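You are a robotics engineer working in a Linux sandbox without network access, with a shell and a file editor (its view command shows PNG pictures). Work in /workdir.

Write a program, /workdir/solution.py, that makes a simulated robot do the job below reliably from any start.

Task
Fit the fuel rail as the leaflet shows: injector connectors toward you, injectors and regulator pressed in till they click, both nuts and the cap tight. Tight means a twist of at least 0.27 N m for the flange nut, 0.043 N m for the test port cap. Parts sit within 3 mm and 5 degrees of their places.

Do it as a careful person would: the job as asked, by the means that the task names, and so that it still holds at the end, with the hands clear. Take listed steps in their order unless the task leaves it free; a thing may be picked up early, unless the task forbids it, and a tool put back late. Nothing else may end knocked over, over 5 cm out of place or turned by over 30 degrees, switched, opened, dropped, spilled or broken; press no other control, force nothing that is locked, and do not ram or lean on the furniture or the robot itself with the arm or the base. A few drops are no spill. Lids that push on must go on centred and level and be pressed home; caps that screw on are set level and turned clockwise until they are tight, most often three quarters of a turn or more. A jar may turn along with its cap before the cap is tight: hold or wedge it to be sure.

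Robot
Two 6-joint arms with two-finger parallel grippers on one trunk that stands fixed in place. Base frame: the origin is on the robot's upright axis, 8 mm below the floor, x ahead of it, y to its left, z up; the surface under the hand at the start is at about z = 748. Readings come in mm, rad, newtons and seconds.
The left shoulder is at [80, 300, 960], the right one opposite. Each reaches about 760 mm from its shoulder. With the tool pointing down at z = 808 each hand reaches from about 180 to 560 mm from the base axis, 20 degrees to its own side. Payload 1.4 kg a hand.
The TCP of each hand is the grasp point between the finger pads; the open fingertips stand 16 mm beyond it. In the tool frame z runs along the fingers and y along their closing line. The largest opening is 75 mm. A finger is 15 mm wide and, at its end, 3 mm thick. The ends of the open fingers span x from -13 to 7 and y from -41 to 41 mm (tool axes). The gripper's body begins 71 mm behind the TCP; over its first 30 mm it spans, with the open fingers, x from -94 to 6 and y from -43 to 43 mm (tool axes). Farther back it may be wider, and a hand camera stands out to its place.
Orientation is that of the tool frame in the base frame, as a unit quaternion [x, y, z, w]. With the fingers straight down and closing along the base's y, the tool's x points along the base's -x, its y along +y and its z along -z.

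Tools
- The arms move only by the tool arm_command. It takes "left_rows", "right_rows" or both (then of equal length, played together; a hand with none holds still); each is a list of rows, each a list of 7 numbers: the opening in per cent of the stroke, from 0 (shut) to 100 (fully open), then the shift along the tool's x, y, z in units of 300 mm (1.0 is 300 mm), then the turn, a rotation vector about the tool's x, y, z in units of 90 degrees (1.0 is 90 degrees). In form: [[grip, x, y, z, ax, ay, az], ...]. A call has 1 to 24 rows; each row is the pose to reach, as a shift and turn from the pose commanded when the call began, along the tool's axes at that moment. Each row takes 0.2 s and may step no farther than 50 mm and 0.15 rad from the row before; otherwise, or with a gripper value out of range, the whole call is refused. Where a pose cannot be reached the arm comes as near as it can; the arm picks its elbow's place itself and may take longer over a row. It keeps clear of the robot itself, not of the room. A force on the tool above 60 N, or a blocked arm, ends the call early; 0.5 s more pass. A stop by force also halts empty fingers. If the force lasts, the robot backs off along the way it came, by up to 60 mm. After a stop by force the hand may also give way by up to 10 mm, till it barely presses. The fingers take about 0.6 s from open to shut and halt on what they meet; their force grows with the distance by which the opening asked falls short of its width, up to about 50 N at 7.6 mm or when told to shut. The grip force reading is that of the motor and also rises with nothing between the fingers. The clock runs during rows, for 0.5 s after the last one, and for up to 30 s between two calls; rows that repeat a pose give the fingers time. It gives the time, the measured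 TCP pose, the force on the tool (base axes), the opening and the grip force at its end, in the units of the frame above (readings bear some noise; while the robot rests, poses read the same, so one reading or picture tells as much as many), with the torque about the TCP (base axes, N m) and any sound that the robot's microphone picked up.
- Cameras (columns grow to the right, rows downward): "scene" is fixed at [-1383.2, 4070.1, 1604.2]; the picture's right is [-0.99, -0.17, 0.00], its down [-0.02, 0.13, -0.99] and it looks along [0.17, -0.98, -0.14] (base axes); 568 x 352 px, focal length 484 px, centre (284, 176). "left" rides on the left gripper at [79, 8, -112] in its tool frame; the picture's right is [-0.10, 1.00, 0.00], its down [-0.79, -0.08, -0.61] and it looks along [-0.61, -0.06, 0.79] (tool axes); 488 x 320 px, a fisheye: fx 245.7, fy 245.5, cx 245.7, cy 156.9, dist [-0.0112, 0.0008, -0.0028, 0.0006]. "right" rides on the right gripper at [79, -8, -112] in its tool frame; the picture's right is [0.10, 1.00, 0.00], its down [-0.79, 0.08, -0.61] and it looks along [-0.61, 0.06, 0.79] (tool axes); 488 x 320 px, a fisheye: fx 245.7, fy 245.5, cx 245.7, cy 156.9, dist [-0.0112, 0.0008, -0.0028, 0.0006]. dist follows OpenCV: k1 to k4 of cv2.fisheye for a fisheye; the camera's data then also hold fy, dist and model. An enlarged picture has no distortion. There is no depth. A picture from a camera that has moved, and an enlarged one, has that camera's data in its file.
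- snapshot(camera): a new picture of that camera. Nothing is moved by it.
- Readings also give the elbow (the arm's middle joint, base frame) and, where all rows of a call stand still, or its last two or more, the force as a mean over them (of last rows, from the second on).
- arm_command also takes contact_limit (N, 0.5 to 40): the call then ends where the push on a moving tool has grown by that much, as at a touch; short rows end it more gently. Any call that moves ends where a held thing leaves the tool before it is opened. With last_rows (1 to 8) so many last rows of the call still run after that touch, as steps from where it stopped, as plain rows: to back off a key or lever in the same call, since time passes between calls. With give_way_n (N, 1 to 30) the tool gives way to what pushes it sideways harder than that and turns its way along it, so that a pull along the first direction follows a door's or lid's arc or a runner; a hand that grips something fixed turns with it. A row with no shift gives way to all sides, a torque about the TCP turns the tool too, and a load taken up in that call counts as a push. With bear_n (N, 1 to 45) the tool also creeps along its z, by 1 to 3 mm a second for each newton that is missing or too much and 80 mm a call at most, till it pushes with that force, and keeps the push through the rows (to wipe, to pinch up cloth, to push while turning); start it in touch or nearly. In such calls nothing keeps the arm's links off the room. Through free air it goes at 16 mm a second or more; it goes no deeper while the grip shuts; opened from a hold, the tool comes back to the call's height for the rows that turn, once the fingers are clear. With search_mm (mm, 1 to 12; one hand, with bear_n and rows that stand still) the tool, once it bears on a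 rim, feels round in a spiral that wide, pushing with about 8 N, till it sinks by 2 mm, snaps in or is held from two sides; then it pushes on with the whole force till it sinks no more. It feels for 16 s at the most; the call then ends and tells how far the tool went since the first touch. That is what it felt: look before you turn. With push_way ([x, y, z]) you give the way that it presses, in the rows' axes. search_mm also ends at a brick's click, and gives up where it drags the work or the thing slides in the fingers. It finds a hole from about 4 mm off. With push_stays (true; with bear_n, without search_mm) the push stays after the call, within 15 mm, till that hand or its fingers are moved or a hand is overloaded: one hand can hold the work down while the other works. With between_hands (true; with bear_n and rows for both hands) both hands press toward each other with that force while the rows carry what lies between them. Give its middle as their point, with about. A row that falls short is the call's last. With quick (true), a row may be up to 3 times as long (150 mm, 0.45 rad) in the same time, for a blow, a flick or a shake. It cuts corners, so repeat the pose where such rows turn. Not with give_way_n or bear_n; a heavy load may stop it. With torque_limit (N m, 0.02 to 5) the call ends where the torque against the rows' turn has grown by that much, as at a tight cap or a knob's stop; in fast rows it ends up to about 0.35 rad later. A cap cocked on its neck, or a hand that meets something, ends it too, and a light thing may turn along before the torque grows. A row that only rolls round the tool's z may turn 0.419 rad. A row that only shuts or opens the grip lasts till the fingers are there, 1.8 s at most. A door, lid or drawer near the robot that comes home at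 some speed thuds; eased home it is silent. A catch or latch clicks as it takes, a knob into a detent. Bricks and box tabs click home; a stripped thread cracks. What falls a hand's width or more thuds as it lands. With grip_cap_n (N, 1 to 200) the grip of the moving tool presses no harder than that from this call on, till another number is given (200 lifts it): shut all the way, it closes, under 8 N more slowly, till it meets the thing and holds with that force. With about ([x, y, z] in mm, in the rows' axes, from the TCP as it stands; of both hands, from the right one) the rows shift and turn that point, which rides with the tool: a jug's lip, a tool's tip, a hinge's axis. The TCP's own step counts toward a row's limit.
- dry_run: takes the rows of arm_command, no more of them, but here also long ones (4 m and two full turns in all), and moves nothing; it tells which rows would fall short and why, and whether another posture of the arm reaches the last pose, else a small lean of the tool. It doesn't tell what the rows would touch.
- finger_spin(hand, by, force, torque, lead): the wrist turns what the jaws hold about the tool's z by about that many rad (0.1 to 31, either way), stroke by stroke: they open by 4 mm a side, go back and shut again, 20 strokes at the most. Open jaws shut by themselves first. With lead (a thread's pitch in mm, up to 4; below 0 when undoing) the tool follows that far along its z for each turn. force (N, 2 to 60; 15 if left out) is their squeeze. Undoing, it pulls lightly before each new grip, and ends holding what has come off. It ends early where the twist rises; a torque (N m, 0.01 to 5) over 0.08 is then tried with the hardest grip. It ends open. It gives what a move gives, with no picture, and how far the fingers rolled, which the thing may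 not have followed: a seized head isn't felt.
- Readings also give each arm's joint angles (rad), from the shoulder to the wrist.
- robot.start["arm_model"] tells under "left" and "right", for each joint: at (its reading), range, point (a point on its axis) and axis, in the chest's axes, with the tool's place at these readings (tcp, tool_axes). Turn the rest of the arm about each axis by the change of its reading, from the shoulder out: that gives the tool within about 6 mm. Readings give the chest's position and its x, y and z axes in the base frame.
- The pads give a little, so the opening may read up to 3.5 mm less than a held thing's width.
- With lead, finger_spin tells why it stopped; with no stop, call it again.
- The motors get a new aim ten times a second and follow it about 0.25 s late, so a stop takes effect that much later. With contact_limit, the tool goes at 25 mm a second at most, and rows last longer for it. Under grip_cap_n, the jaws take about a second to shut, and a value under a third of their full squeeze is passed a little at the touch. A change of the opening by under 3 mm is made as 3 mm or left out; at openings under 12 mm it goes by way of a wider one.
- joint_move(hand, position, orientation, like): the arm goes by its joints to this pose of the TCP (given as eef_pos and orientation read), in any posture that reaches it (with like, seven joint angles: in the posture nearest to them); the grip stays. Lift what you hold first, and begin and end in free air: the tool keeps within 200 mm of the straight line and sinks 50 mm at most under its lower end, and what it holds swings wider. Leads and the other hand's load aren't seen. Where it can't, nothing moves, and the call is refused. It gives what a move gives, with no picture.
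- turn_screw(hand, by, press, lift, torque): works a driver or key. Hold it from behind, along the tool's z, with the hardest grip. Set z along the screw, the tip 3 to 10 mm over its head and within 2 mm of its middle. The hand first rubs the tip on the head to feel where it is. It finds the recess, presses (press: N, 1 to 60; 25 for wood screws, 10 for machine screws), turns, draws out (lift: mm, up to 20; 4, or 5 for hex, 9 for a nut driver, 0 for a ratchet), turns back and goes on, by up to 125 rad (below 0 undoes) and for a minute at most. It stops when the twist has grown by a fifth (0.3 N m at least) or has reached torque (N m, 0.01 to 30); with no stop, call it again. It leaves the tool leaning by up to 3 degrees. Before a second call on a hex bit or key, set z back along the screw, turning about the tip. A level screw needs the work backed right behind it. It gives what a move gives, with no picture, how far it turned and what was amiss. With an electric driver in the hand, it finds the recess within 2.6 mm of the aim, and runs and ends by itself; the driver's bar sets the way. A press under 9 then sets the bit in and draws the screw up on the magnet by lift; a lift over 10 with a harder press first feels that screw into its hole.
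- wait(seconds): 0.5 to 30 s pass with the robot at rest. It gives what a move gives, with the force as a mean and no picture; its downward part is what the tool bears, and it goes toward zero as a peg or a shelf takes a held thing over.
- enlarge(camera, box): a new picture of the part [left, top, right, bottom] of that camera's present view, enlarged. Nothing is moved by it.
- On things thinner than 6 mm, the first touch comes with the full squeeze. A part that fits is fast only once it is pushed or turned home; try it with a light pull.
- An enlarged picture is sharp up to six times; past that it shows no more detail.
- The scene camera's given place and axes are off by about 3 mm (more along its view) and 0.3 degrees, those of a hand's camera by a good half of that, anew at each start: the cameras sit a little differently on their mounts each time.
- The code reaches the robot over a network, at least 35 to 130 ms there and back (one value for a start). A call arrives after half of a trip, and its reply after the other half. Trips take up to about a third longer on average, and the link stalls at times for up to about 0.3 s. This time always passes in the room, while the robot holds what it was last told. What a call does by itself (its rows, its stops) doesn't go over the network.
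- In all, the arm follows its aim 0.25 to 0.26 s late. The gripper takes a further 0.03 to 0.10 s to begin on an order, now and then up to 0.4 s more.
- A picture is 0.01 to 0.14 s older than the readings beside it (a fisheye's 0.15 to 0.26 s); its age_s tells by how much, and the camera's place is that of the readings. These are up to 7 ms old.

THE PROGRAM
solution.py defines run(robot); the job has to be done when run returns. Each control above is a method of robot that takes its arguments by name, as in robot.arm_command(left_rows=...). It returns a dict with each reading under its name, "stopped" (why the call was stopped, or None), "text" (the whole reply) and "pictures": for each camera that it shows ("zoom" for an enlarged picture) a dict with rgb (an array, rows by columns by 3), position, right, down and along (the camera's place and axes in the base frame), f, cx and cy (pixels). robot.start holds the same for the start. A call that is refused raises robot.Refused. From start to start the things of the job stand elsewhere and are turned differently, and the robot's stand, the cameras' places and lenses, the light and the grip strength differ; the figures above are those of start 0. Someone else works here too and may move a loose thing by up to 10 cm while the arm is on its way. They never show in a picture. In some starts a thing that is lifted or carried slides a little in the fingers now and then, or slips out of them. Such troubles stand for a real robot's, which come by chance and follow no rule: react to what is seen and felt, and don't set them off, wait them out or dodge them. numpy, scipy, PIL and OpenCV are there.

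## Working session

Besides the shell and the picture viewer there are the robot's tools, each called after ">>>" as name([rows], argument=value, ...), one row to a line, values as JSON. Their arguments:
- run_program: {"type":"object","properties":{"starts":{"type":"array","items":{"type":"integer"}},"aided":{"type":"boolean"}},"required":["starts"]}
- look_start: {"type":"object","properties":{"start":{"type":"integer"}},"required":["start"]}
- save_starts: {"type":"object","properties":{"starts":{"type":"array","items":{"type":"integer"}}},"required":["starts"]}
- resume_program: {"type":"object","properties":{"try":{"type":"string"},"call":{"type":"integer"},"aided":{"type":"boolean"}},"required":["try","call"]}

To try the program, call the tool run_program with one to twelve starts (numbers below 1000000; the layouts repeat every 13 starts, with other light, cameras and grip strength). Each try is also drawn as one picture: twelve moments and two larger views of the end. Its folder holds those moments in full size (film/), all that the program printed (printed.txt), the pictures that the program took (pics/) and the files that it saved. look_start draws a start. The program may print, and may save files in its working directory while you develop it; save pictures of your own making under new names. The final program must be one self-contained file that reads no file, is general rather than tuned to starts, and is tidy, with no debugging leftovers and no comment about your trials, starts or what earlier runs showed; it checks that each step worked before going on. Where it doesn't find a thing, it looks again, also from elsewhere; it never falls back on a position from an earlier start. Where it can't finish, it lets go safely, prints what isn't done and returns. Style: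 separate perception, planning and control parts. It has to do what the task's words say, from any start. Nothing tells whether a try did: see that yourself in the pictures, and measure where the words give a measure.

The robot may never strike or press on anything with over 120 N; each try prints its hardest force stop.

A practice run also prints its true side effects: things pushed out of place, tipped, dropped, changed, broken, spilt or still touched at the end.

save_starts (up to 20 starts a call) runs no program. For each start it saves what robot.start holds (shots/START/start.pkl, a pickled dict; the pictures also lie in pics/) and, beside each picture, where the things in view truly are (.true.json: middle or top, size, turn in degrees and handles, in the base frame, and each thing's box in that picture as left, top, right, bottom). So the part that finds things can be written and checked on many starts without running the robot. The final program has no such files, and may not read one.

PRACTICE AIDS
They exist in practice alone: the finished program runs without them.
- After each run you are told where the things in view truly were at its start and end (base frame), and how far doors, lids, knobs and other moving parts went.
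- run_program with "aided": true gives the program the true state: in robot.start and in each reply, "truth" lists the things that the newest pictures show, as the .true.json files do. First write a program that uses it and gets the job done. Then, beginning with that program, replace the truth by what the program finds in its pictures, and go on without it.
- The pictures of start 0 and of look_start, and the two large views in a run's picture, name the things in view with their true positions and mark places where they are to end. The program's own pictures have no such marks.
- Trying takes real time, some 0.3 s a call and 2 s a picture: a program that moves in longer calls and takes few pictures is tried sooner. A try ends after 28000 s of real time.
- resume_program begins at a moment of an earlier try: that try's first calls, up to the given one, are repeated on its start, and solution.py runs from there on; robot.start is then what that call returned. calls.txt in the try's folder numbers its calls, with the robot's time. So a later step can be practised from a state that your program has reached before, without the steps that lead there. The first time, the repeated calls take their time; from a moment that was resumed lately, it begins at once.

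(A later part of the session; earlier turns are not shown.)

```bash
cd /workdir; cat src/c_things.py
```

```text
# The things at size factor 1.  Each stands on its origin with z up; x points away from the robot
# and y to its left when the thing is fitted.

ORIGIN = np.zeros(3)
PITCH = 91.0
BOSS_Y = PITCH * np.array([1.5, 0.5, -0.5, -1.5])
BOSS_TOP, SEAL_FLOOR = 71.1, 66.1
STUD_X, STUD_Y, POST_TOP, STUD_TOP = 45.2, (PITCH, -PITCH), 110.9, 154.5
PLATE = ((-65.6, -202.2, 0), (130.7, 202.2, 6))
SEAL_HEIGHT, SPACER_HEIGHT, NUT_HEIGHT, CAP_HEIGHT = 10.9, 27.2, 9.0, 17.0
NOZZLE, INJECTOR_HEIGHT, SPIGOT = 19.3, 78.9, 11.9
BAR_SIDE, BAR_LOW, BAR_TOP, TAB_LOW, TAB_TOP = 10.75, 14.9, 34.2, 16.0, 19.2
PORT_Y, PORT_FOOT, PORT_TOP = 160.6, 39.7, 48.7
SOCKET_Y, SOCKET_TOP = -160.9, 47.0
BLOCK_PITCH, BLOCK_HALF = 64.2, (133.7, 69.5)
SEAL_BLOCK_TOP, PARTS_BLOCK_TOP, STAND_TOP = 28.6, 21.3, 36.5
SEAL_SPOTS = [(BLOCK_PITCH * k, 37.3, SEAL_BLOCK_TOP) for k in (-1.5, -0.5, 0.5, 1.5)]
INJECTOR_HOLES = [(BLOCK_PITCH * k, -26.8, SEAL_BLOCK_TOP) for k in (-1.5, -0.5, 0.5, 1.5)]
SPACER_SPOTS = [(BLOCK_PITCH * k, 34.5, PARTS_BLOCK_TOP) for k in (-1.5, -0.5)]
NUT_SPOTS = [(BLOCK_PITCH * k, -34.5, PARTS_BLOCK_TOP) for k in (-1.5, -0.5)]
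CAP_SPOT, REGULATOR_HOLE = (37.0, -35.0, PARTS_BLOCK_TOP), (36.1, 30.6, PARTS_BLOCK_TOP)


def rectangle(low, high, z):
    return np.array([(low[0], low[1], z), (high[0], low[1], z), (high[0], high[1], z), (low[0], high[1], z)])


def manifold_shape():
    shape = Shape()
    shape.block(*PLATE)
    for z in (0, 6):
        shape.loop(rectangle(*PLATE, z))
    for near, far in ((-38.7, -25.9), (93.1, 106.2)):
        shape.hull([(x, side * y, z) for x in (near, far) for side in (-1, 1)
                    for y, z in ((175.8, 6), (175.8, 49.7), (171.8, 57.7))])
        shape.box((near, -175.8, 0), (far, 175.8, 57.7))
        for x in (near, far):
            for z in (6, 57.7):
                shape.line((x, -166, z), (x, 166, z))
            for y in (-175.8, 175.8):
                shape.line((x, y, 16), (x, y, 47.7))
    for y in BOSS_Y:
        shape.lathe((0, y, 0), Z, [(17.5, 30, ''), (17.5, 46, '|'), (17.5, 67.5, 'o|'), (17.5, BOSS_TOP, 'o'),
                                   (13.6, BOSS_TOP, 'o'), (13, 69.1, 'o'), (13, SEAL_FLOOR, 'o'),
                                   (7, SEAL_FLOOR, 'o'), (7, 52, '')])
        shape.lathe((0, y, 30.1), X, [(21.9, -25.9, 'o|'), (21.9, 93.1, 'o')])
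        shape.circle(np.array([-38.7, y, 30.1]), X, 18.3)
        shape.rod((0, y, 0), Z, 17.5, 30, BOSS_TOP)
        shape.rod((0, y, 30.1), X, 21.9, -26, 93)
    for y in STUD_Y:
        shape.lathe((STUD_X, y, 0), Z, [(14, 6, ''), (12.3, 53, '|'), (10.2, POST_TOP, 'o'), (4.1, POST_TOP, 'o|'),
                                        (4.1, STUD_TOP - 1, ''), (3.5, STUD_TOP, 'o'), (0, STUD_TOP, '')])
        shape.block((STUD_X - 4, y - 30, 6), (STUD_X + 4, y + 30, 44))
        shape.rod((STUD_X, y, 0), Z, 13, 6, 60)
        shape.rod((STUD_X, y, 0), Z, 11, 60, POST_TOP)
        shape.rod((STUD_X, y, 0), Z, 4.1, POST_TOP, STUD_TOP)
    for y in (-PITCH, 0, PITCH):
        shape.circle(np.array([-38.7, y, 47.6]), X, 4.1)
    for x in (-52.9, 120.7):
        for y in (-191.6, 191.6):
            shape.lathe((x, y, 0), Z, [(8.5, 6, ''), (8.5, 6.8, 'o'), (5.5, 6.8, ''), (5.5, 11, ''), (0, 11, '')])
            shape.rod((x, y, 0), Z, 6.5, 6, 11)
    return shape


def ring_shape(radius, height, bore, bevel):
    shape = Shape()
    shape.lathe(ORIGIN, Z, [(bore, 1.3, 'o'), (bore + 1.3, 0, 'o'), (radius - bevel, 0, ''), (radius, bevel, 'o|'),
                            (radius, height - bevel, 'o'), (radius - bevel, height, 'o'),
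                            (bore + 1.3, height, 'o'), (bore, height - 1.3, 'o'), (bore, 1.3, '')])
    shape.rod(ORIGIN, Z, radius, 0, height)
    return shape


def cap_shape():
    shape = Shape()
    shape.lathe(ORIGIN, Z, [(0, 0, ''), (7.2, 0, 'o|'), (7.2, 10.7, 'o|'), (7.2, 15.9, 'o'), (3.5, 16.7, ''),
                            (0, CAP_HEIGHT, '')])
    shape.rod(ORIGIN, Z, 7.2, 0, CAP_HEIGHT)
    return shape


def nut_shape():
    """Its flats face along y and at every 60 degrees from there."""
    shape = Shape()
    shape.lathe(ORIGIN, Z, [(4.6, 0, ''), (9.3, 0, 'o'), (9.3, 1.6, 'o'), (7, 2.5, ''), (4.6, 2.5, '')])
    shape.circle(NUT_HEIGHT * Z, Z, 4.6)
    corners = np.array([(8.1 * np.cos(k), 8.1 * np.sin(k), 0) for k in np.arange(6) * np.pi / 3])
    shape.hull(np.vstack([corners + 1.6 * Z, corners + NUT_HEIGHT * Z]))
    shape.loop(corners + NUT_HEIGHT * Z)
    for corner in corners:
        shape.line(corner + 2.5 * Z, corner + NUT_HEIGHT * Z)
    shape.rod(ORIGIN, Z, 9.3, 0, 1.6)
    shape.rod(ORIGIN, Z, 7, 1.6, NUT_HEIGHT)
    return shape


def regulator_shape():
    shape = Shape()
    shape.lathe(ORIGIN, Z, [(0, 0, ''), (4.5, 0, 'o|'), (6.4, 3.2, '|'), (6.4, SPIGOT, 'o'), (10.6, SPIGOT, '|'),
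                            (17.2, 16.2, 'o|'), (17.2, 25.8, 'o'), (19.8, 25.8, 'o|'), (19.8, 29.1, 'o'),
                            (17.1, 29.1, 'o|'), (17.1, 39.8, '|'), (13.9, 44.2, 'o'), (2.3, 44.2, '|'),
                            (2.3, 53.1, ''), (3.1, 53.1, '|'), (2.1, 57.2, 'o'), (0, 57.2, '')])
    for radius, low, high in ((6.4, 0, SPIGOT), (13, SPIGOT, 44.2), (17.2, 16, 40.5), (19.8, 25.8, 29.1),
                              (3, 44.2, 57.2)):
        shape.rod(ORIGIN, Z, radius, low, high)
    return shape


def injector_shape():
    """Its connector points along -x."""
    shape = Shape()
    shape.lathe(ORIGIN, Z, [(0, 0, ''), (4.2, 0, 'o|'), (6.4, 4.4, '|'), (6.4, NOZZLE, 'o'), (9.5, NOZZLE, 'o'),
                            (11.2, 20.9, 'o|'), (11.2, 36.4, 'o|'), (11.2, 54.8, '|'), (8.5, 58.9, 'o'),
                            (5.9, 58.9, 'o|'), (5.9, 69.5, 'o|'), (7.8, 71.6, '|'), (5.9, 75.4, 'o|'),
                            (4.9, INJECTOR_HEIGHT, 'o'), (0, INJECTOR_HEIGHT, '')])
    shape.block((-28.5, -8.5, 40.9), (-5, 8.5, 54.7))
    end = np.array([(-28.5, y, z) for y, z in ((-8.5, 40.9), (8.5, 40.9), (8.5, 54.7), (-8.5, 54.7))])
    shape.loop(end)
    for corner in end:
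        shape.line(corner, corner + 19 * X)
    for radius, low, high in ((6.4, 0, NOZZLE), (11.2, 20, 56), (5.9, 56, INJECTOR_HEIGHT), (7.8, 70.5, 73.5)):
        shape.rod(ORIGIN, Z, radius, low, high)
    return shape


def ring_points(radius, heights, count):
    return np.array([(radius * np.cos(k), radius * np.sin(k), z) for z in heights
                     for k in np.arange(count) * 2 * np.pi / count])


INJECTOR_GREEN = np.vstack([ring_points(8.5, (39, 46, 53), 6),
                            [(x, y, z) for x in (-16, -25) for y in (-6, 6) for z in (43, 52)]])
INJECTOR_PLAIN, INJECTOR_RED = ring_points(0, (3, 12, 21, 27, 68, 76), 1), ring_points(6, (72.5,), 6)


def rail_shape():
    shape = Shape()

    def section(y, inset=0.0):
        side, low, top, bevel = BAR_SIDE - inset, BAR_LOW + inset, BAR_TOP - inset, 3.2 - inset
        return np.array([(sign * x, y, z) for sign in (-1, 1) for x, z in
                         ((side - bevel, low), (side, low + bevel), (side, top - bevel), (side - bevel, top))])

    shape.hull(np.vstack([section(-177), section(177), section(-180.3, 3), section(180.3, 3)]))
    shape.box((-BAR_SIDE, -180.3, BAR_LOW), (BAR_SIDE, 180.3, BAR_TOP))
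    for a, b in zip(section(-176), section(176)):
        shape.line(a, b)
    for y in (-180.3, 180.3):
        shape.loop(np.array([(-7.6, y, 18), (-7.6, y, 31), (7.6, y, 31), (7.6, y, 18)]))
    for y in BOSS_Y:
        shape.lathe((0, y, 0), Z, [(0, 0, ''), (11.8, 0, 'o|'), (11.8, 15.5, 'o'), (7, 15.5, '')])
        shape.rod((0, y, 0), Z, 11.8, 0, 15.5)
    shape.lathe((0, SOCKET_Y, 0), Z, [(10.5, BAR_TOP, 'o|'), (10.5, SOCKET_TOP, 'o'), (8.3, SOCKET_TOP, 'o'),
                                      (7.3, SOCKET_TOP - 1, 'o'), (7.3, BAR_TOP, '')])
    shape.rod((0, SOCKET_Y, 0), Z, 10.5, BAR_TOP, SOCKET_TOP)
    shape.lathe((0, PORT_Y, 0), Z, [(6.7, BAR_TOP, '|'), (6.7, PORT_FOOT, ''), (4.05, PORT_FOOT, 'o|'),
                                    (4.05, PORT_TOP, 'o'), (0, PORT_TOP + 0.5, '')])
    shape.rod((0, PORT_Y, 0), Z, 7, BAR_TOP, PORT_FOOT)
    shape.rod((0, PORT_Y, 0), Z, 4.05, PORT_FOOT, PORT_TOP)
    shape.lathe((0, 180.3, 24.5), Y, [(8, 0, ''), (8, 5, ''), (4.3, 5, '|'), (4.3, 17.5, ''), (5.3, 17.5, '|'),
                                      (3.6, 23.5, 'o'), (0, 23.5, '')])
    shape.rod((0, 180.3, 24.5), Y, 6, 0, 23.5)
    for y in STUD_Y:
        tip = [(STUD_X + 12.7 * np.cos(k), y + 12.7 * np.sin(k), TAB_TOP) for k in np.linspace(-80, 80, 9) * DEG]
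        outline = np.array([(BAR_SIDE, y - 17.2, TAB_TOP), *tip, (BAR_SIDE, y + 17.2, TAB_TOP)])
        for a, b in zip(outline, outline[1:]):
            shape.line(a, b)
        shape.hull(np.vstack([outline, outline - (TAB_TOP - TAB_LOW) * Z]))
        shape.circle(np.array([STUD_X, y, TAB_TOP]), Z, 5.4)
        shape.box((BAR_SIDE, y - 14.5, TAB_LOW), (STUD_X + 11, y + 14.5, TAB_TOP))
    return shape


def block_shape(half, top, holes, bore=6.7):
    shape = Shape()
    low, high = (-half[0], -half[1], 0), (*half, top)
    shape.block(low, high)
    for z in (0, top):
        shape.loop(rectangle(low, high, z))
    for corner in rectangle(low, high, 0):
        shape.line(corner, corner + top * Z)
    for hole in holes:
        shape.circle(np.array(hole), Z, bore)
    return shape


def driver_shape():
    """The nut driver in its stand."""
    shape = block_shape((53.5, 34), STAND_TOP, [(0, 0, STAND_TOP)], bore=10)
    shape.lathe(ORIGIN, Z, [(4, STAND_TOP, '|'), (4, 72, ''), (11, 72, '|'), (14.5, 77, '|'), (14.5, 143, '|'),
                            (11, 148, 'o'), (0, 148, '')])
    shape.rod(ORIGIN, Z, 19, STAND_TOP, 152)
    return shape


def leaflet_shape():
    """The leaflet on its tent-shaped stand, with the origin in the middle of its front foot."""
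    shape = Shape()
    lean, slope, half = 20 * DEG, 305.0, 227.0
    ridge = slope * np.array([np.sin(lean), 0, np.cos(lean)])
    shape.hull([corner + side * half * Y for corner in (ORIGIN, ridge, 2 * ridge[0] * X) for side in (-1, 1)])
    shape.loop(np.array([half * Y, half * Y + ridge, ridge - half * Y, -half * Y]))
    shape.box((0, -half, 0), (90, half, slope), pose(axes=rot(1, lean)))
    return shape


def unknown_shape():
    """The space round the manifold in which things may stand that haven't been seen yet."""
    shape = Shape()
    shape.box((-260, -900, 0), (500, 900, 160))
    shape.box((200, -330, 0), (500, 330, 320))
    return shape


SHAPES = {
    'manifold': manifold_shape(),
    'seal': ring_shape(11.9, SEAL_HEIGHT, 7.05, 1.1),
    'injector': injector_shape(),
    'spacer': ring_shape(9.5, SPACER_HEIGHT, 4.75, 0.5),
    'rail': rail_shape(),
    'nut': nut_shape(),
    'cap': cap_shape(),
    'regulator': regulator_shape(),
    'seal block': block_shape(BLOCK_HALF, SEAL_BLOCK_TOP, INJECTOR_HOLES),
    'parts block': block_shape(BLOCK_HALF, PARTS_BLOCK_TOP, [REGULATOR_HOLE]),
    'driver': driver_shape(),
    'leaflet': leaflet_shape(),
    'unknown': unknown_shape(),
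}


def make(kind, frame, scale):
    return Thing(kind, SHAPES[kind], frame, scale)


# The hand, in the tool frame.  Finger rows: z, x of the back edge, thickness.

FINGER = np.array([(16, -4, 2.8), (-11, -32, 7.7), (-36, -58, 18.3), (-46, -76, 22.5), (-51, -92, 24.7),
                   (-64, -92, 24.7)])
FINGER_FRONT, FULL_OPENING = 6.0, 75.0


@lru_cache(maxsize=128)
def hand_shape(opening):
    """What the hand hides from its own camera, with a millimetre to spare."""
    shape = Shape()
    for side in (-1, 1):
        for rows in (FINGER[:2], FINGER[1:]):
            shape.hull([(x, side * (opening / 2 + y), z + (z > 0)) for z, back, thickness in rows
                        for x in (back - 1, FINGER_FRONT + 1) for y in (-1, thickness + 1)])
    shape.hull([(x, y, z) for x in (-95, 8) for y in (-66, 66) for z in (-57, -250)])
    return shape


def finger_edges(opening):
    """The edges that the fingers show to their own camera."""
    shape = Shape()
    for side in (-1, 1):
        for ends in (((6, 2.77, 16), (5.8, 7.71, -11.05)), ((5.8, 7.71, -11.05), (5.5, 24.68, -51.11)),
                     ((-3.5, -0.49, 16), (-35, 1.32, -14)), ((5, 0.1, 16), (-2.5, 0.1, 16))):
            shape.line(*[(x, side * (opening / 2 + y), z) for x, y, z in ends])
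    return shape


def finger_balls():
    """Rows of centre and radius for the finger on the +y side of a shut hand."""
    rows = []
    for z in (14.5, 11.5, 8, 4, -1, -7, -14, -22, -31, -42, -55):
        back, thickness = (np.interp(-z, -FINGER[:, 0], FINGER[:, k]) for k in (1, 2))
        radius = thickness / 2
        first, last = FINGER_FRONT - radius, back + radius
        for x in np.linspace(first, last, int(np.ceil((first - last) / max(5, 1.7 * radius))) + 1):
            rows.append((x, radius, z, radius * (1 if z > -10 else 1.15)))
    return np.array(rows)


FINGER_BALLS = finger_balls()
BODY_BALLS = np.array([(x, y, -82, 25) for x in (-74, -44, -14) for y in (-23, 23)]
                      + [(-44, 0, z, 38) for z in (-118, -148, -178)]
                      + [(-80, 0, -105, 24), (8, 0, -127, 15), (32, 0, -127, 15), (56, 0, -127, 15),
                         (86, 0, -121, 24)])


def hand_balls(opening):
    """The bulk of the hand for one opening or an array of them."""
    half = np.asarray(opening, float)[..., None, None] / 2 * [0, 1, 0, 0]
    finger = FINGER_BALLS + half
    return np.concatenate([finger, finger * [1, -1, 1, 1], BODY_BALLS + 0 * half], axis=-2)
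```

```bash
cd /workdir; cat src/d_vision.py src/e_calibration.py
```

```text
# =============================================================================
# Perception
# =============================================================================

def edge_directions(image):
    """The sharp edges of an image, as the first two harmonics of their direction."""
    dx, dy = (cv2.Sobel(image, cv2.CV_32F, *order) / 8 for order in ((1, 0), (0, 1)))
    tensor = dot(dx, dx) - dot(dy, dy) + 2j * dot(dx, dy)
    slope = np.sqrt(np.abs(tensor)).astype(np.float32)
    crest = np.maximum(slope - cv2.GaussianBlur(slope, (0, 0), 2), 0)
    strength = crest ** 2 / (crest ** 2 + 0.012 ** 2)
    phase = tensor / (np.abs(tensor) + 1e-12)
    return np.dstack([part(phase ** k) * strength for k in (1, 2) for part in (np.real, np.imag)]).astype(np.float32)


def spread_edges(field, blur):
    field = cv2.GaussianBlur(field, (0, 0), blur) * (0.5 + blur)
    return field / np.maximum(1, length(field) / 1.4)[..., None]


def edge_pattern(run):
    """Weights for edge_directions that pick out edges which run this way."""
    phase = -np.exp(2j * heading(run))
    return np.stack([0.6 * phase.real, 0.6 * phase.imag, 0.4 * (phase ** 2).real, 0.4 * (phase ** 2).imag], axis=-1)


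class Picture:
    """One picture with its lens, and the pose at which its camera is believed to be."""

    def __init__(self, data, camera, hand):
        self.rgb = data['rgb']
        self.focal = np.array([data['f'], data.get('fy', data['f'])])
        self.centre = np.array([data['cx'], data['cy']]) - 0.5
        self.bend = np.array(data['dist']) if 'dist' in data else None
        self.size = np.array(self.rgb.shape[1::-1])
        self.camera = camera
        self.hand = hand
        self._smooth, self._fields = {}, {}

    @property
    def eye(self):
        return place_of(self.camera)

    def repose(self, camera):
        """Moves the picture, and the hand in it, to a better known pose."""
        if self.hand:
            self.hand = self.hand.at(camera @ inverse(self.camera) @ self.hand.frame)
        self.camera = camera

    def _bent(self, angle):
        return angle * np.polyval([*self.bend[::-1], 1], angle ** 2)

    def project(self, points):
        local = (np.asarray(points, float) - self.eye) @ axes_of(self.camera)
        if self.bend is None:
            return self.centre + self.focal * local[..., :2] / np.maximum(local[..., 2:], 1e-3)
        out = np.maximum(length(local[..., :2]), 1e-9)
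        angle = np.minimum(np.arctan2(out, local[..., 2]), 1.6)
        return self.centre + self.focal * local[..., :2] * (self._bent(angle) / out)[..., None]

    def rays(self, pixels):
        flat = (np.asarray(pixels, float) - self.centre) / self.focal
        if self.bend is not None:
            bent = np.maximum(length(flat), 1e-9)
            angle = bent
            for _ in range(3):
                angle = angle + bent - self._bent(angle)
            flat = flat * (np.tan(np.minimum(angle, 1.5)) / bent)[..., None]
        local = np.concatenate([flat, np.ones(flat.shape[:-1] + (1,))], axis=-1)
        return unit(local) @ axes_of(self.camera).T

    def inside(self, pixels, border=2):
        within = np.all((pixels >= border) & (pixels <= self.size - 1 - border), axis=-1)
        if self.bend is not None:
            within &= length((pixels - self.centre) / self.focal) < 1.02
        return within

    def smooth(self, blur):
        """The picture blurred, on a scale on which steps count alike in light and shade."""
        if blur not in self._smooth:
            self._smooth[blur] = np.log(cv2.GaussianBlur(self.rgb.astype(np.float32), (0, 0), blur) + 25)
        return self._smooth[blur]

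    def edge_field(self, blur):
        if blur not in self._fields:
            self._fields[blur] = spread_edges(edge_directions(self.smooth(0.7)) * self.unhidden[..., None], blur)
        return self._fields[blur]

    def tint(self, colour):
        """From 0 to 1, how clearly each pixel has the colour."""
        if colour not in self._fields:
            r, g, b = np.moveaxis(cv2.GaussianBlur(self.rgb.astype(np.float32), (0, 0), 0.7), -1, 0)
            excess = {'green': (g - np.maximum(r, 0.9 * b)) / (g + 15) - 0.14,
                      'red': (r - 1.5 * np.maximum(g, b)) / (r + 15) - 0.15,
                      'orange': (r - g - b) / (r + 15) - 0.06,
                      'blue': (b - np.maximum(g, 1.4 * r)) / (b + 15) - 0.14}[colour]
            self._fields[colour] = np.clip(excess / 0.14, 0, 1)
        return self._fields[colour]

    def depth(self, others=()):
        """How far the hand or the nearest of the others is, at every fourth pixel; 0 at the rim of the lens."""
        pixels = np.stack(np.meshgrid(*[np.arange(1.5, size, 4) for size in self.size]), axis=-1)
        rays = self.rays(pixels.reshape(-1, 2))
        depth = np.min([thing.first_hit(self.eye, rays) for thing in (self.hand, *others)], axis=0)
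        return (np.minimum(depth, 5000).reshape(pixels.shape[:2]) * self.inside(pixels, 0)).astype(np.float32)

    @cached_property
    def unhidden(self):
        """1 for pixels that show neither the hand nor the rim of the lens, else 0."""
        free = cv2.erode((self.depth() > 1000).astype(np.uint8), np.ones((2, 2)))
        return cv2.resize(free, tuple(self.size), interpolation=cv2.INTER_NEAREST)

    def sample(self, image, pixels):
        count = pixels.size // 2
        flat = np.zeros((count // 256 + 1, 256, 2), np.float32)
        flat.reshape(-1, 2)[:count] = pixels.reshape(-1, 2)
        values = cv2.remap(image, flat, None, cv2.INTER_LINEAR, borderMode=cv2.BORDER_REPLICATE)
        return values.reshape((-1,) + image.shape[2:])[:count].reshape(pixels.shape[:-1] + image.shape[2:])

    def shows(self, pixels):
        return self.inside(pixels) & (self.sample(self.unhidden, pixels) > 0)

    def sees(self, points, others=(), slack=0.8, hand=True):
        """Which points lie in the picture and are hidden neither by the hand nor by others."""
        seen = self.inside(self.project(points))
        for thing in filter(None, (hand and self.hand, *others)):
            rows = np.flatnonzero(seen)
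            offset = points[rows] - self.eye
            seen[rows] = thing.first_hit(self.eye, unit(offset)) > length(offset) - slack
        return seen


class EdgeTrace:
    """The visible edge samples of a thing in one picture, and the picture's edges across them."""

    CONTRAST = 0.035

    def __init__(self, picture, thing, others, pitch):
        """pitch: the wanted distance between samples, in pixels."""
        points, tangents, probes, valid = thing.shape.edge_points(thing.local(picture.eye))
        points, tangents = thing.point(points), tangents @ axes_of(thing.frame).T
        pixels = picture.project(points)
        along = (picture.project(points + 0.01 * tangents) - pixels) * 100
        run = np.cumsum(np.minimum(length(along) * thing.shape.edges[:, 9] * thing.scale / pitch, 1))
        rows = np.flatnonzero(valid & (np.diff(np.floor(run), prepend=0) > 0) & picture.inside(pixels))
        rows = rows[picture.sees(thing.point(probes[rows]), (thing, *others))]
        self.picture, self.rows = picture, rows
        self.points, self.pixels, self.along = points[rows], pixels[rows], unit(along[rows])
        self.normals = self.along[:, ::-1] * [1, -1]
        pull = np.stack([dot(picture.project(self.points + 0.01 * axis) - self.pixels, self.normals)
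                         for axis in (X, Y, Z)], axis=-1) * 100
        self.jacobian = np.hstack([pull, np.cross(self.points - thing.place, pull)])

    def strengths(self, reach, stride=1):
        """Edge strength from 0 to 1 at offsets -reach to reach (in strides) across each sample."""
        if not len(self.rows):
            return np.zeros((0, 2 * reach + 1))
        across = np.arange(-reach - 1, reach + 2)[:, None, None] * self.normals[:, None, None]
        aside = np.array([-1.5, 0, 1.5])[:, None] * self.along[:, None, None]
        grid = self.pixels[:, None, None] + stride * (across + aside)
        colours = self.picture.sample(self.picture.smooth(0.7 * stride), grid)
        middle = colours.mean(axis=2)
        slope = length(middle[:, 2:] - middle[:, :-2]) / 2
        skew = length(colours[:, 1:-1, 2] - colours[:, 1:-1, 0]) / 3
        slope = slope * slope ** 2 / (slope ** 2 + 2 * skew ** 2 + 1e-9)
        return slope / (slope + self.CONTRAST) * self.picture.inside(grid[:, 1:-1, 1])

    def shift_scores(self, shifts, stride):
        """The summed edge strength under the samples for each of some small shifts of the thing."""
        index = np.rint(shifts @ self.jacobian[:, :3].T / stride).astype(int)
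        reach = np.abs(index).max(initial=0)
        return self.strengths(reach, stride)[np.arange(len(self.rows)), index + reach].sum(axis=1)

    def peaks(self, reach, stride=1, keep=4):
        """Offsets in pixels and strengths of the strongest edges across each sample."""
        strength = self.strengths(reach + 1, stride)
        before, middle, after = strength[:, :-2], strength[:, 1:-1], strength[:, 2:]
        top = np.where((middle >= before) & (middle > after), middle, 0)
        fraction = 0.5 * (after - before) / np.maximum(2 * middle - before - after, 1e-9)
        best = np.argsort(-top, axis=1)[:, :keep]
        offsets = best - reach + np.clip(np.take_along_axis(fraction, best, 1), -0.5, 0.5)
        return offsets * stride, np.take_along_axis(top, best, 1)


class Fit:
    """The outcome of matching a thing's edges to pictures."""

    def __init__(self, thing, information, match, count):
        self.thing, self.information, self.match, self.count = thing, information, match, count


def fit_edges(thing, pictures, doubt, others=(), blurs=(4, 2, 1, 1), expected=None):
    """Moves a thing until its edges lie on those of the pictures.

    doubt is the covariance of its pose about expected (by default where it starts);
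    blurs are the match tolerances in pixels, from coarse to fine.
    """
    expected = thing.frame if expected is None else expected
    stiffness = np.linalg.inv(doubt)
    information, match, count = np.zeros((6, 6)), 0.0, 0
    for blur in blurs:
        stride = max(1, int(round(blur / 2.5)))
        traces = [EdgeTrace(picture, thing, others, 3 + blur / 2) for picture in pictures]
        jacobian = np.vstack([trace.jacobian for trace in traces])
        count = len(jacobian)
        if count < 8:
            return Fit(thing, np.zeros((6, 6)), 0.0, count)
        found = [trace.peaks(int(np.ceil(3 * blur / stride)), stride) for trace in traces]
        offsets, strengths = (np.vstack(part) for part in zip(*found))
        strayed, step = difference(thing.frame, expected), np.zeros(6)
        for sigma in blur * np.array([1.2, 1, 1, 0.8, 0.8, 0.7]):
            misses = offsets - (jacobian @ step)[:, None]
            votes = strengths ** 2 * np.exp(-0.5 * (misses / sigma) ** 2)
            votes /= votes.sum(axis=1, keepdims=True) + 0.08
            weight = votes.sum(axis=1) / (2 * sigma) ** 2
            pull = (votes * offsets).sum(axis=1) / (2 * sigma) ** 2
            information = jacobian.T @ (jacobian * weight[:, None])
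            step = np.linalg.solve(information + stiffness, jacobian.T @ pull - stiffness @ strayed)
        match = float(votes.sum(axis=1).mean())
        thing = thing.at(nudged(thing.frame, step))
    return Fit(thing, information, match, count)


def slide_onto_edges(thing, picture, span, others=(), keep=1):
    """The thing shifted square to the line of sight, by up to span, to where its edges match best."""
    sight = unit(thing.place - picture.eye)
    plane = np.stack([square_to(sight), np.cross(sight, square_to(sight))])
    per_mm = picture.focal[0] / length(thing.place - picture.eye)
    stride = max(1, int(np.ceil(span * per_mm / 24)))
    trace = EdgeTrace(picture, thing, others, 3 + 2 * stride)
    if len(trace.rows) < 8:
        return [thing]
    steps = int(np.ceil(span * per_mm / stride))
    grid = np.stack(np.meshgrid(*[np.arange(-steps, steps + 1)] * 2), axis=-1) * stride / per_mm @ plane
    score = trace.shift_scores(grid.reshape(-1, 3), stride).reshape(grid.shape[:2]).astype(np.float32)
    tops = np.argwhere(score >= cv2.dilate(score, np.ones((3, 3))))
    tops = tops[np.argsort(-score[tuple(tops.T)])[:keep]]
    return [thing.at(shifted(thing.frame, grid[row, column])) for row, column in tops]


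def sweep(thing, pictures, places, blur, tile=110.0, samples=60):
    """How well the thing's edges match the pictures when it is shifted to each of many places.

    blur is the match tolerance in mm.  The score is near 0 for a chance match and at most 1.
    """
    total, weight = np.zeros(len(places)), np.zeros(len(places))
    cells, members = np.unique(np.floor(places[:, :2] / tile), axis=0, return_inverse=True)
    for cell in range(len(cells)):
        rows = np.flatnonzero(members.ravel() == cell)
        sample = thing.at(pose(places[rows].mean(axis=0), axes_of(thing.frame)))
        for picture in pictures:
            if not picture.inside(picture.project(sample.middle), -0.3 * picture.size.min()):
                continue
            points, tangents, probes, valid = thing.shape.edge_points(sample.local(picture.eye))
            chosen = np.flatnonzero(valid)[::max(1, len(points) // (3 * samples))]
            sight = sample.point(probes[chosen]) - picture.eye
            chosen = chosen[sample.first_hit(picture.eye, unit(sight)) > length(sight) - 0.8]
            points, tangents = sample.point(points[chosen]), tangents[chosen] @ axes_of(sample.frame).T
            run = picture.project(points + 0.1 * tangents) - picture.project(points)
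            shares = length(run) / length(run).sum()
            pattern = edge_pattern(run) * shares[:, None]
            per_mm = picture.focal[0] / length(sample.middle - picture.eye)
            field = picture.edge_field(float(np.clip(np.round(blur * per_mm), 1, 12)))
            pixels = picture.project(points + (places[rows] - sample.place)[:, None])
            shown = picture.shows(pixels)
            total[rows] += np.einsum('npk,pk,np->n', picture.sample(field, pixels), pattern, shown)
            weight[rows] += shown @ shares
    return total / (weight + 0.3)


def summits(places, scores, apart, count):
    """Indices of the best places that lie some way apart."""
    chosen, scores = [], scores.copy()
    while len(chosen) < count and scores.max(initial=0) > 0:
        chosen.append(int(scores.argmax()))
        scores[length(places - places[chosen[-1]]) < apart] = 0
    return chosen


def level_grid(low, high, step, z):
    x, y = np.meshgrid(*[np.arange(a, b + 1e-6, step) for a, b in zip(low, high)])
    return np.column_stack([x.ravel(), y.ravel(), np.full(x.size, float(z))])
class ArmModel:
    """Where one arm's fingers and camera truly are for given joint readings.

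    Its errors are six joint offsets, a shift of the base and a small step of the tool.
    The readings are about right in position at the posture in which the arm starts.
    """

    PRIOR = np.r_[[1.6 * DEG] * 6, [6.0] * 3, [2.0] * 3, [0.2 * DEG] * 3]
    JOINT_NOISE = np.array([0.05, 0.06, 0.06, 0.07, 0.09, 0.09]) * DEG

    def __init__(self, kinematics, start, mount):
        self.kinematics, self.start, self.mount = kinematics, start, mount
        self.set_errors(np.zeros(len(self.PRIOR)))

    def set_errors(self, errors):
        self.errors, self.offsets = errors, errors[:6]
        read, true = (place_of(self.kinematics.forward(self.start + offsets)) for offsets in (0, self.offsets))
        self.shift = errors[6:9] + read - true
        self.flange = nudged(np.eye(4), errors[9:])

    def tool(self, q):
        return shifted(self.kinematics.forward(q + self.offsets), self.shift) @ self.flange

    def camera(self, q):
        return self.tool(q) @ self.mount

    def solve(self, tool):
        """The joint readings at true tool poses, and their margin to the arm's limits."""
        q, margin = self.kinematics.solve(shifted(tool @ inverse(self.flange), -self.shift))
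        q = q - self.offsets
        limits = self.kinematics.LIMITS
        room = np.minimum(q - limits[:, 0], limits[:, 1] - q).min(axis=-1)
        return q, np.minimum(margin, room)

    def doubt(self, q, point):
        """Covariance of the pose of a thing at point, seen from the hand, due to the joints' play."""
        jacobian = self.kinematics.jacobian(q + self.offsets)
        at_tool = jacobian @ np.diag(self.JOINT_NOISE ** 2) @ jacobian.T + spread(0.3, 0.03)
        return spread_at(at_tool, point - place_of(self.tool(q)))


def fit_mount(model, q, views):
    """Corrects where the camera sits on the hand, from (picture, opening) pairs of the fingers."""
    seen = model.tool(q)
    for picture, _ in views:
        picture.hand, picture.camera = None, model.camera(q)
    for step, count, stride in ((0.55, 13, 3), (0.3, 10, 1), (0.2, 8, 1), (0.08, 5, 1)):
        ticks = step * np.arange(-count, count + 1)
        shifts = np.stack(np.meshgrid(ticks, ticks, ticks), axis=-1).reshape(-1, 3)
        traces = [EdgeTrace(picture, Thing('fingers', finger_edges(opening), seen), (), 6 * stride)
                  for picture, opening in views]
        scores = sum(trace.shift_scores(shifts, stride) for trace in traces) / sum(len(t.rows) for t in traces)
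        seen = shifted(seen, shifts[scores.argmax()])
    dbg('mount', scores.max())  #dev
    if scores.max() > 0.55:
        model.mount = inverse(seen) @ model.camera(q)
    return scores.max() > 0.55


def find_manifold(picture):
    """Searches the whole table for the manifold; None if it isn't in the picture."""
    places, starts = level_grid((380, -350), (700, 220), 7, 740), []
    for scale in (0.88, 0.99):
        for yaw in np.arange(-24, 25, 4) * DEG:
            guess = make('manifold', pose(axes=rot(2, yaw)), scale)
            scores = sweep(guess, [picture], places, 6, tile=200, samples=120)
            starts += [(scores[i], guess.at(shifted(guess.frame, places[i])))
                       for i in summits(places, scores, 25, 2)]
    starts.sort(key=lambda start: -start[0])
    fits = [fit_edges(start, [picture], spread(20, 4), blurs=(4, 3, 2, 1.5, 1, 0.7)) for _, start in starts[:8]]
    best = max(fits, key=lambda fit: fit.match * min(1, fit.count / 400))
    return best if best.match > 0.5 and best.count > 400 else None


class Calibration:
    """Finds both arms' errors, and the manifold's pose and size, from sightings of the manifold."""

    def __init__(self, models):
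        self.models, self.sightings, self.manifold = models, [], None

    def count(self, side):
        return sum(sighting[0] == side for sighting in self.sightings)

    def sight(self, side, q, pictures):
        """Matches the manifold to the pictures of one stance, the widest first."""
        model, count = self.models[side], self.count(side)
        if count == 0:
            found = find_manifold(pictures[0])
            starts, doubt = ([found.thing] if found else []), spread(10, 2)
        else:
            looseness = max(1 / count ** 1.5, 0.1)
            doubt = spread_at(spread(15 * looseness, 2.5 * looseness), self.manifold.place - pictures[0].eye)
            starts = [self.manifold] + slide_onto_edges(self.manifold, pictures[0], 45 * looseness, keep=2)
            rough = [fit_edges(start, pictures[:1], doubt, blurs=(3, 2, 1.5, 1, 0.7), expected=self.manifold.frame)
                     for start in starts]
            starts = [max(rough, key=lambda fit: fit.match).thing]
        for start in starts:
            fit = fit_edges(start, pictures, 4 * doubt, blurs=(2, 1.5, 1, 1))
            if fit.match > 0.42 and fit.count > 300:
                covariance = 4 * np.linalg.inv(fit.information) + model.doubt(q, fit.thing.place)
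                axes = np.kron(np.eye(2), axes_of(pictures[0].camera))
                weight = np.linalg.cholesky(np.linalg.inv(axes.T @ covariance @ axes)).T
                seen = inverse(pictures[0].camera) @ fit.thing.frame
                self.sightings.append((side, q, pose(place_of(seen) / fit.thing.scale, axes_of(seen)), weight))
                self.manifold = self.manifold or fit.thing
                self._adjust()
                return True
        return False

    def _apply(self, unknowns):
        for index, model in enumerate(self.models.values()):
            model.set_errors(unknowns[5 + 15 * index:20 + 15 * index] * model.PRIOR)
        self.manifold = make('manifold', pose(unknowns[:3], rot(2, unknowns[3] * DEG)), unknowns[4] / 100)

    def _misses(self, unknowns):
        self._apply(unknowns)
        misses = [unknowns[5:], [(unknowns[2] - 740) / 15, (unknowns[4] - 94) / 8]]
        for side, model in self.models.items():
            if self.count(side):
                _, q, seen, weight = map(np.array, zip(*[s for s in self.sightings if s[0] == side]))
                expected = inverse(model.camera(q)) @ self.manifold.frame
                miss = turned(weight, difference(pose(place_of(seen) * self.manifold.scale, axes_of(seen)), expected))
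                misses.append((miss / (1 + dot(miss, miss)[:, None] / 40) ** 0.25).ravel())
        return np.concatenate(misses)

    def _adjust(self):
        manifold = self.manifold
        start = np.r_[manifold.place, heading(axis_of(manifold.frame, 0)) / DEG, 100 * manifold.scale,
                      np.concatenate([model.errors / model.PRIOR for model in self.models.values()])]
        self._apply(least_squares(self._misses, start, method='lm', max_nfev=600).x)
```

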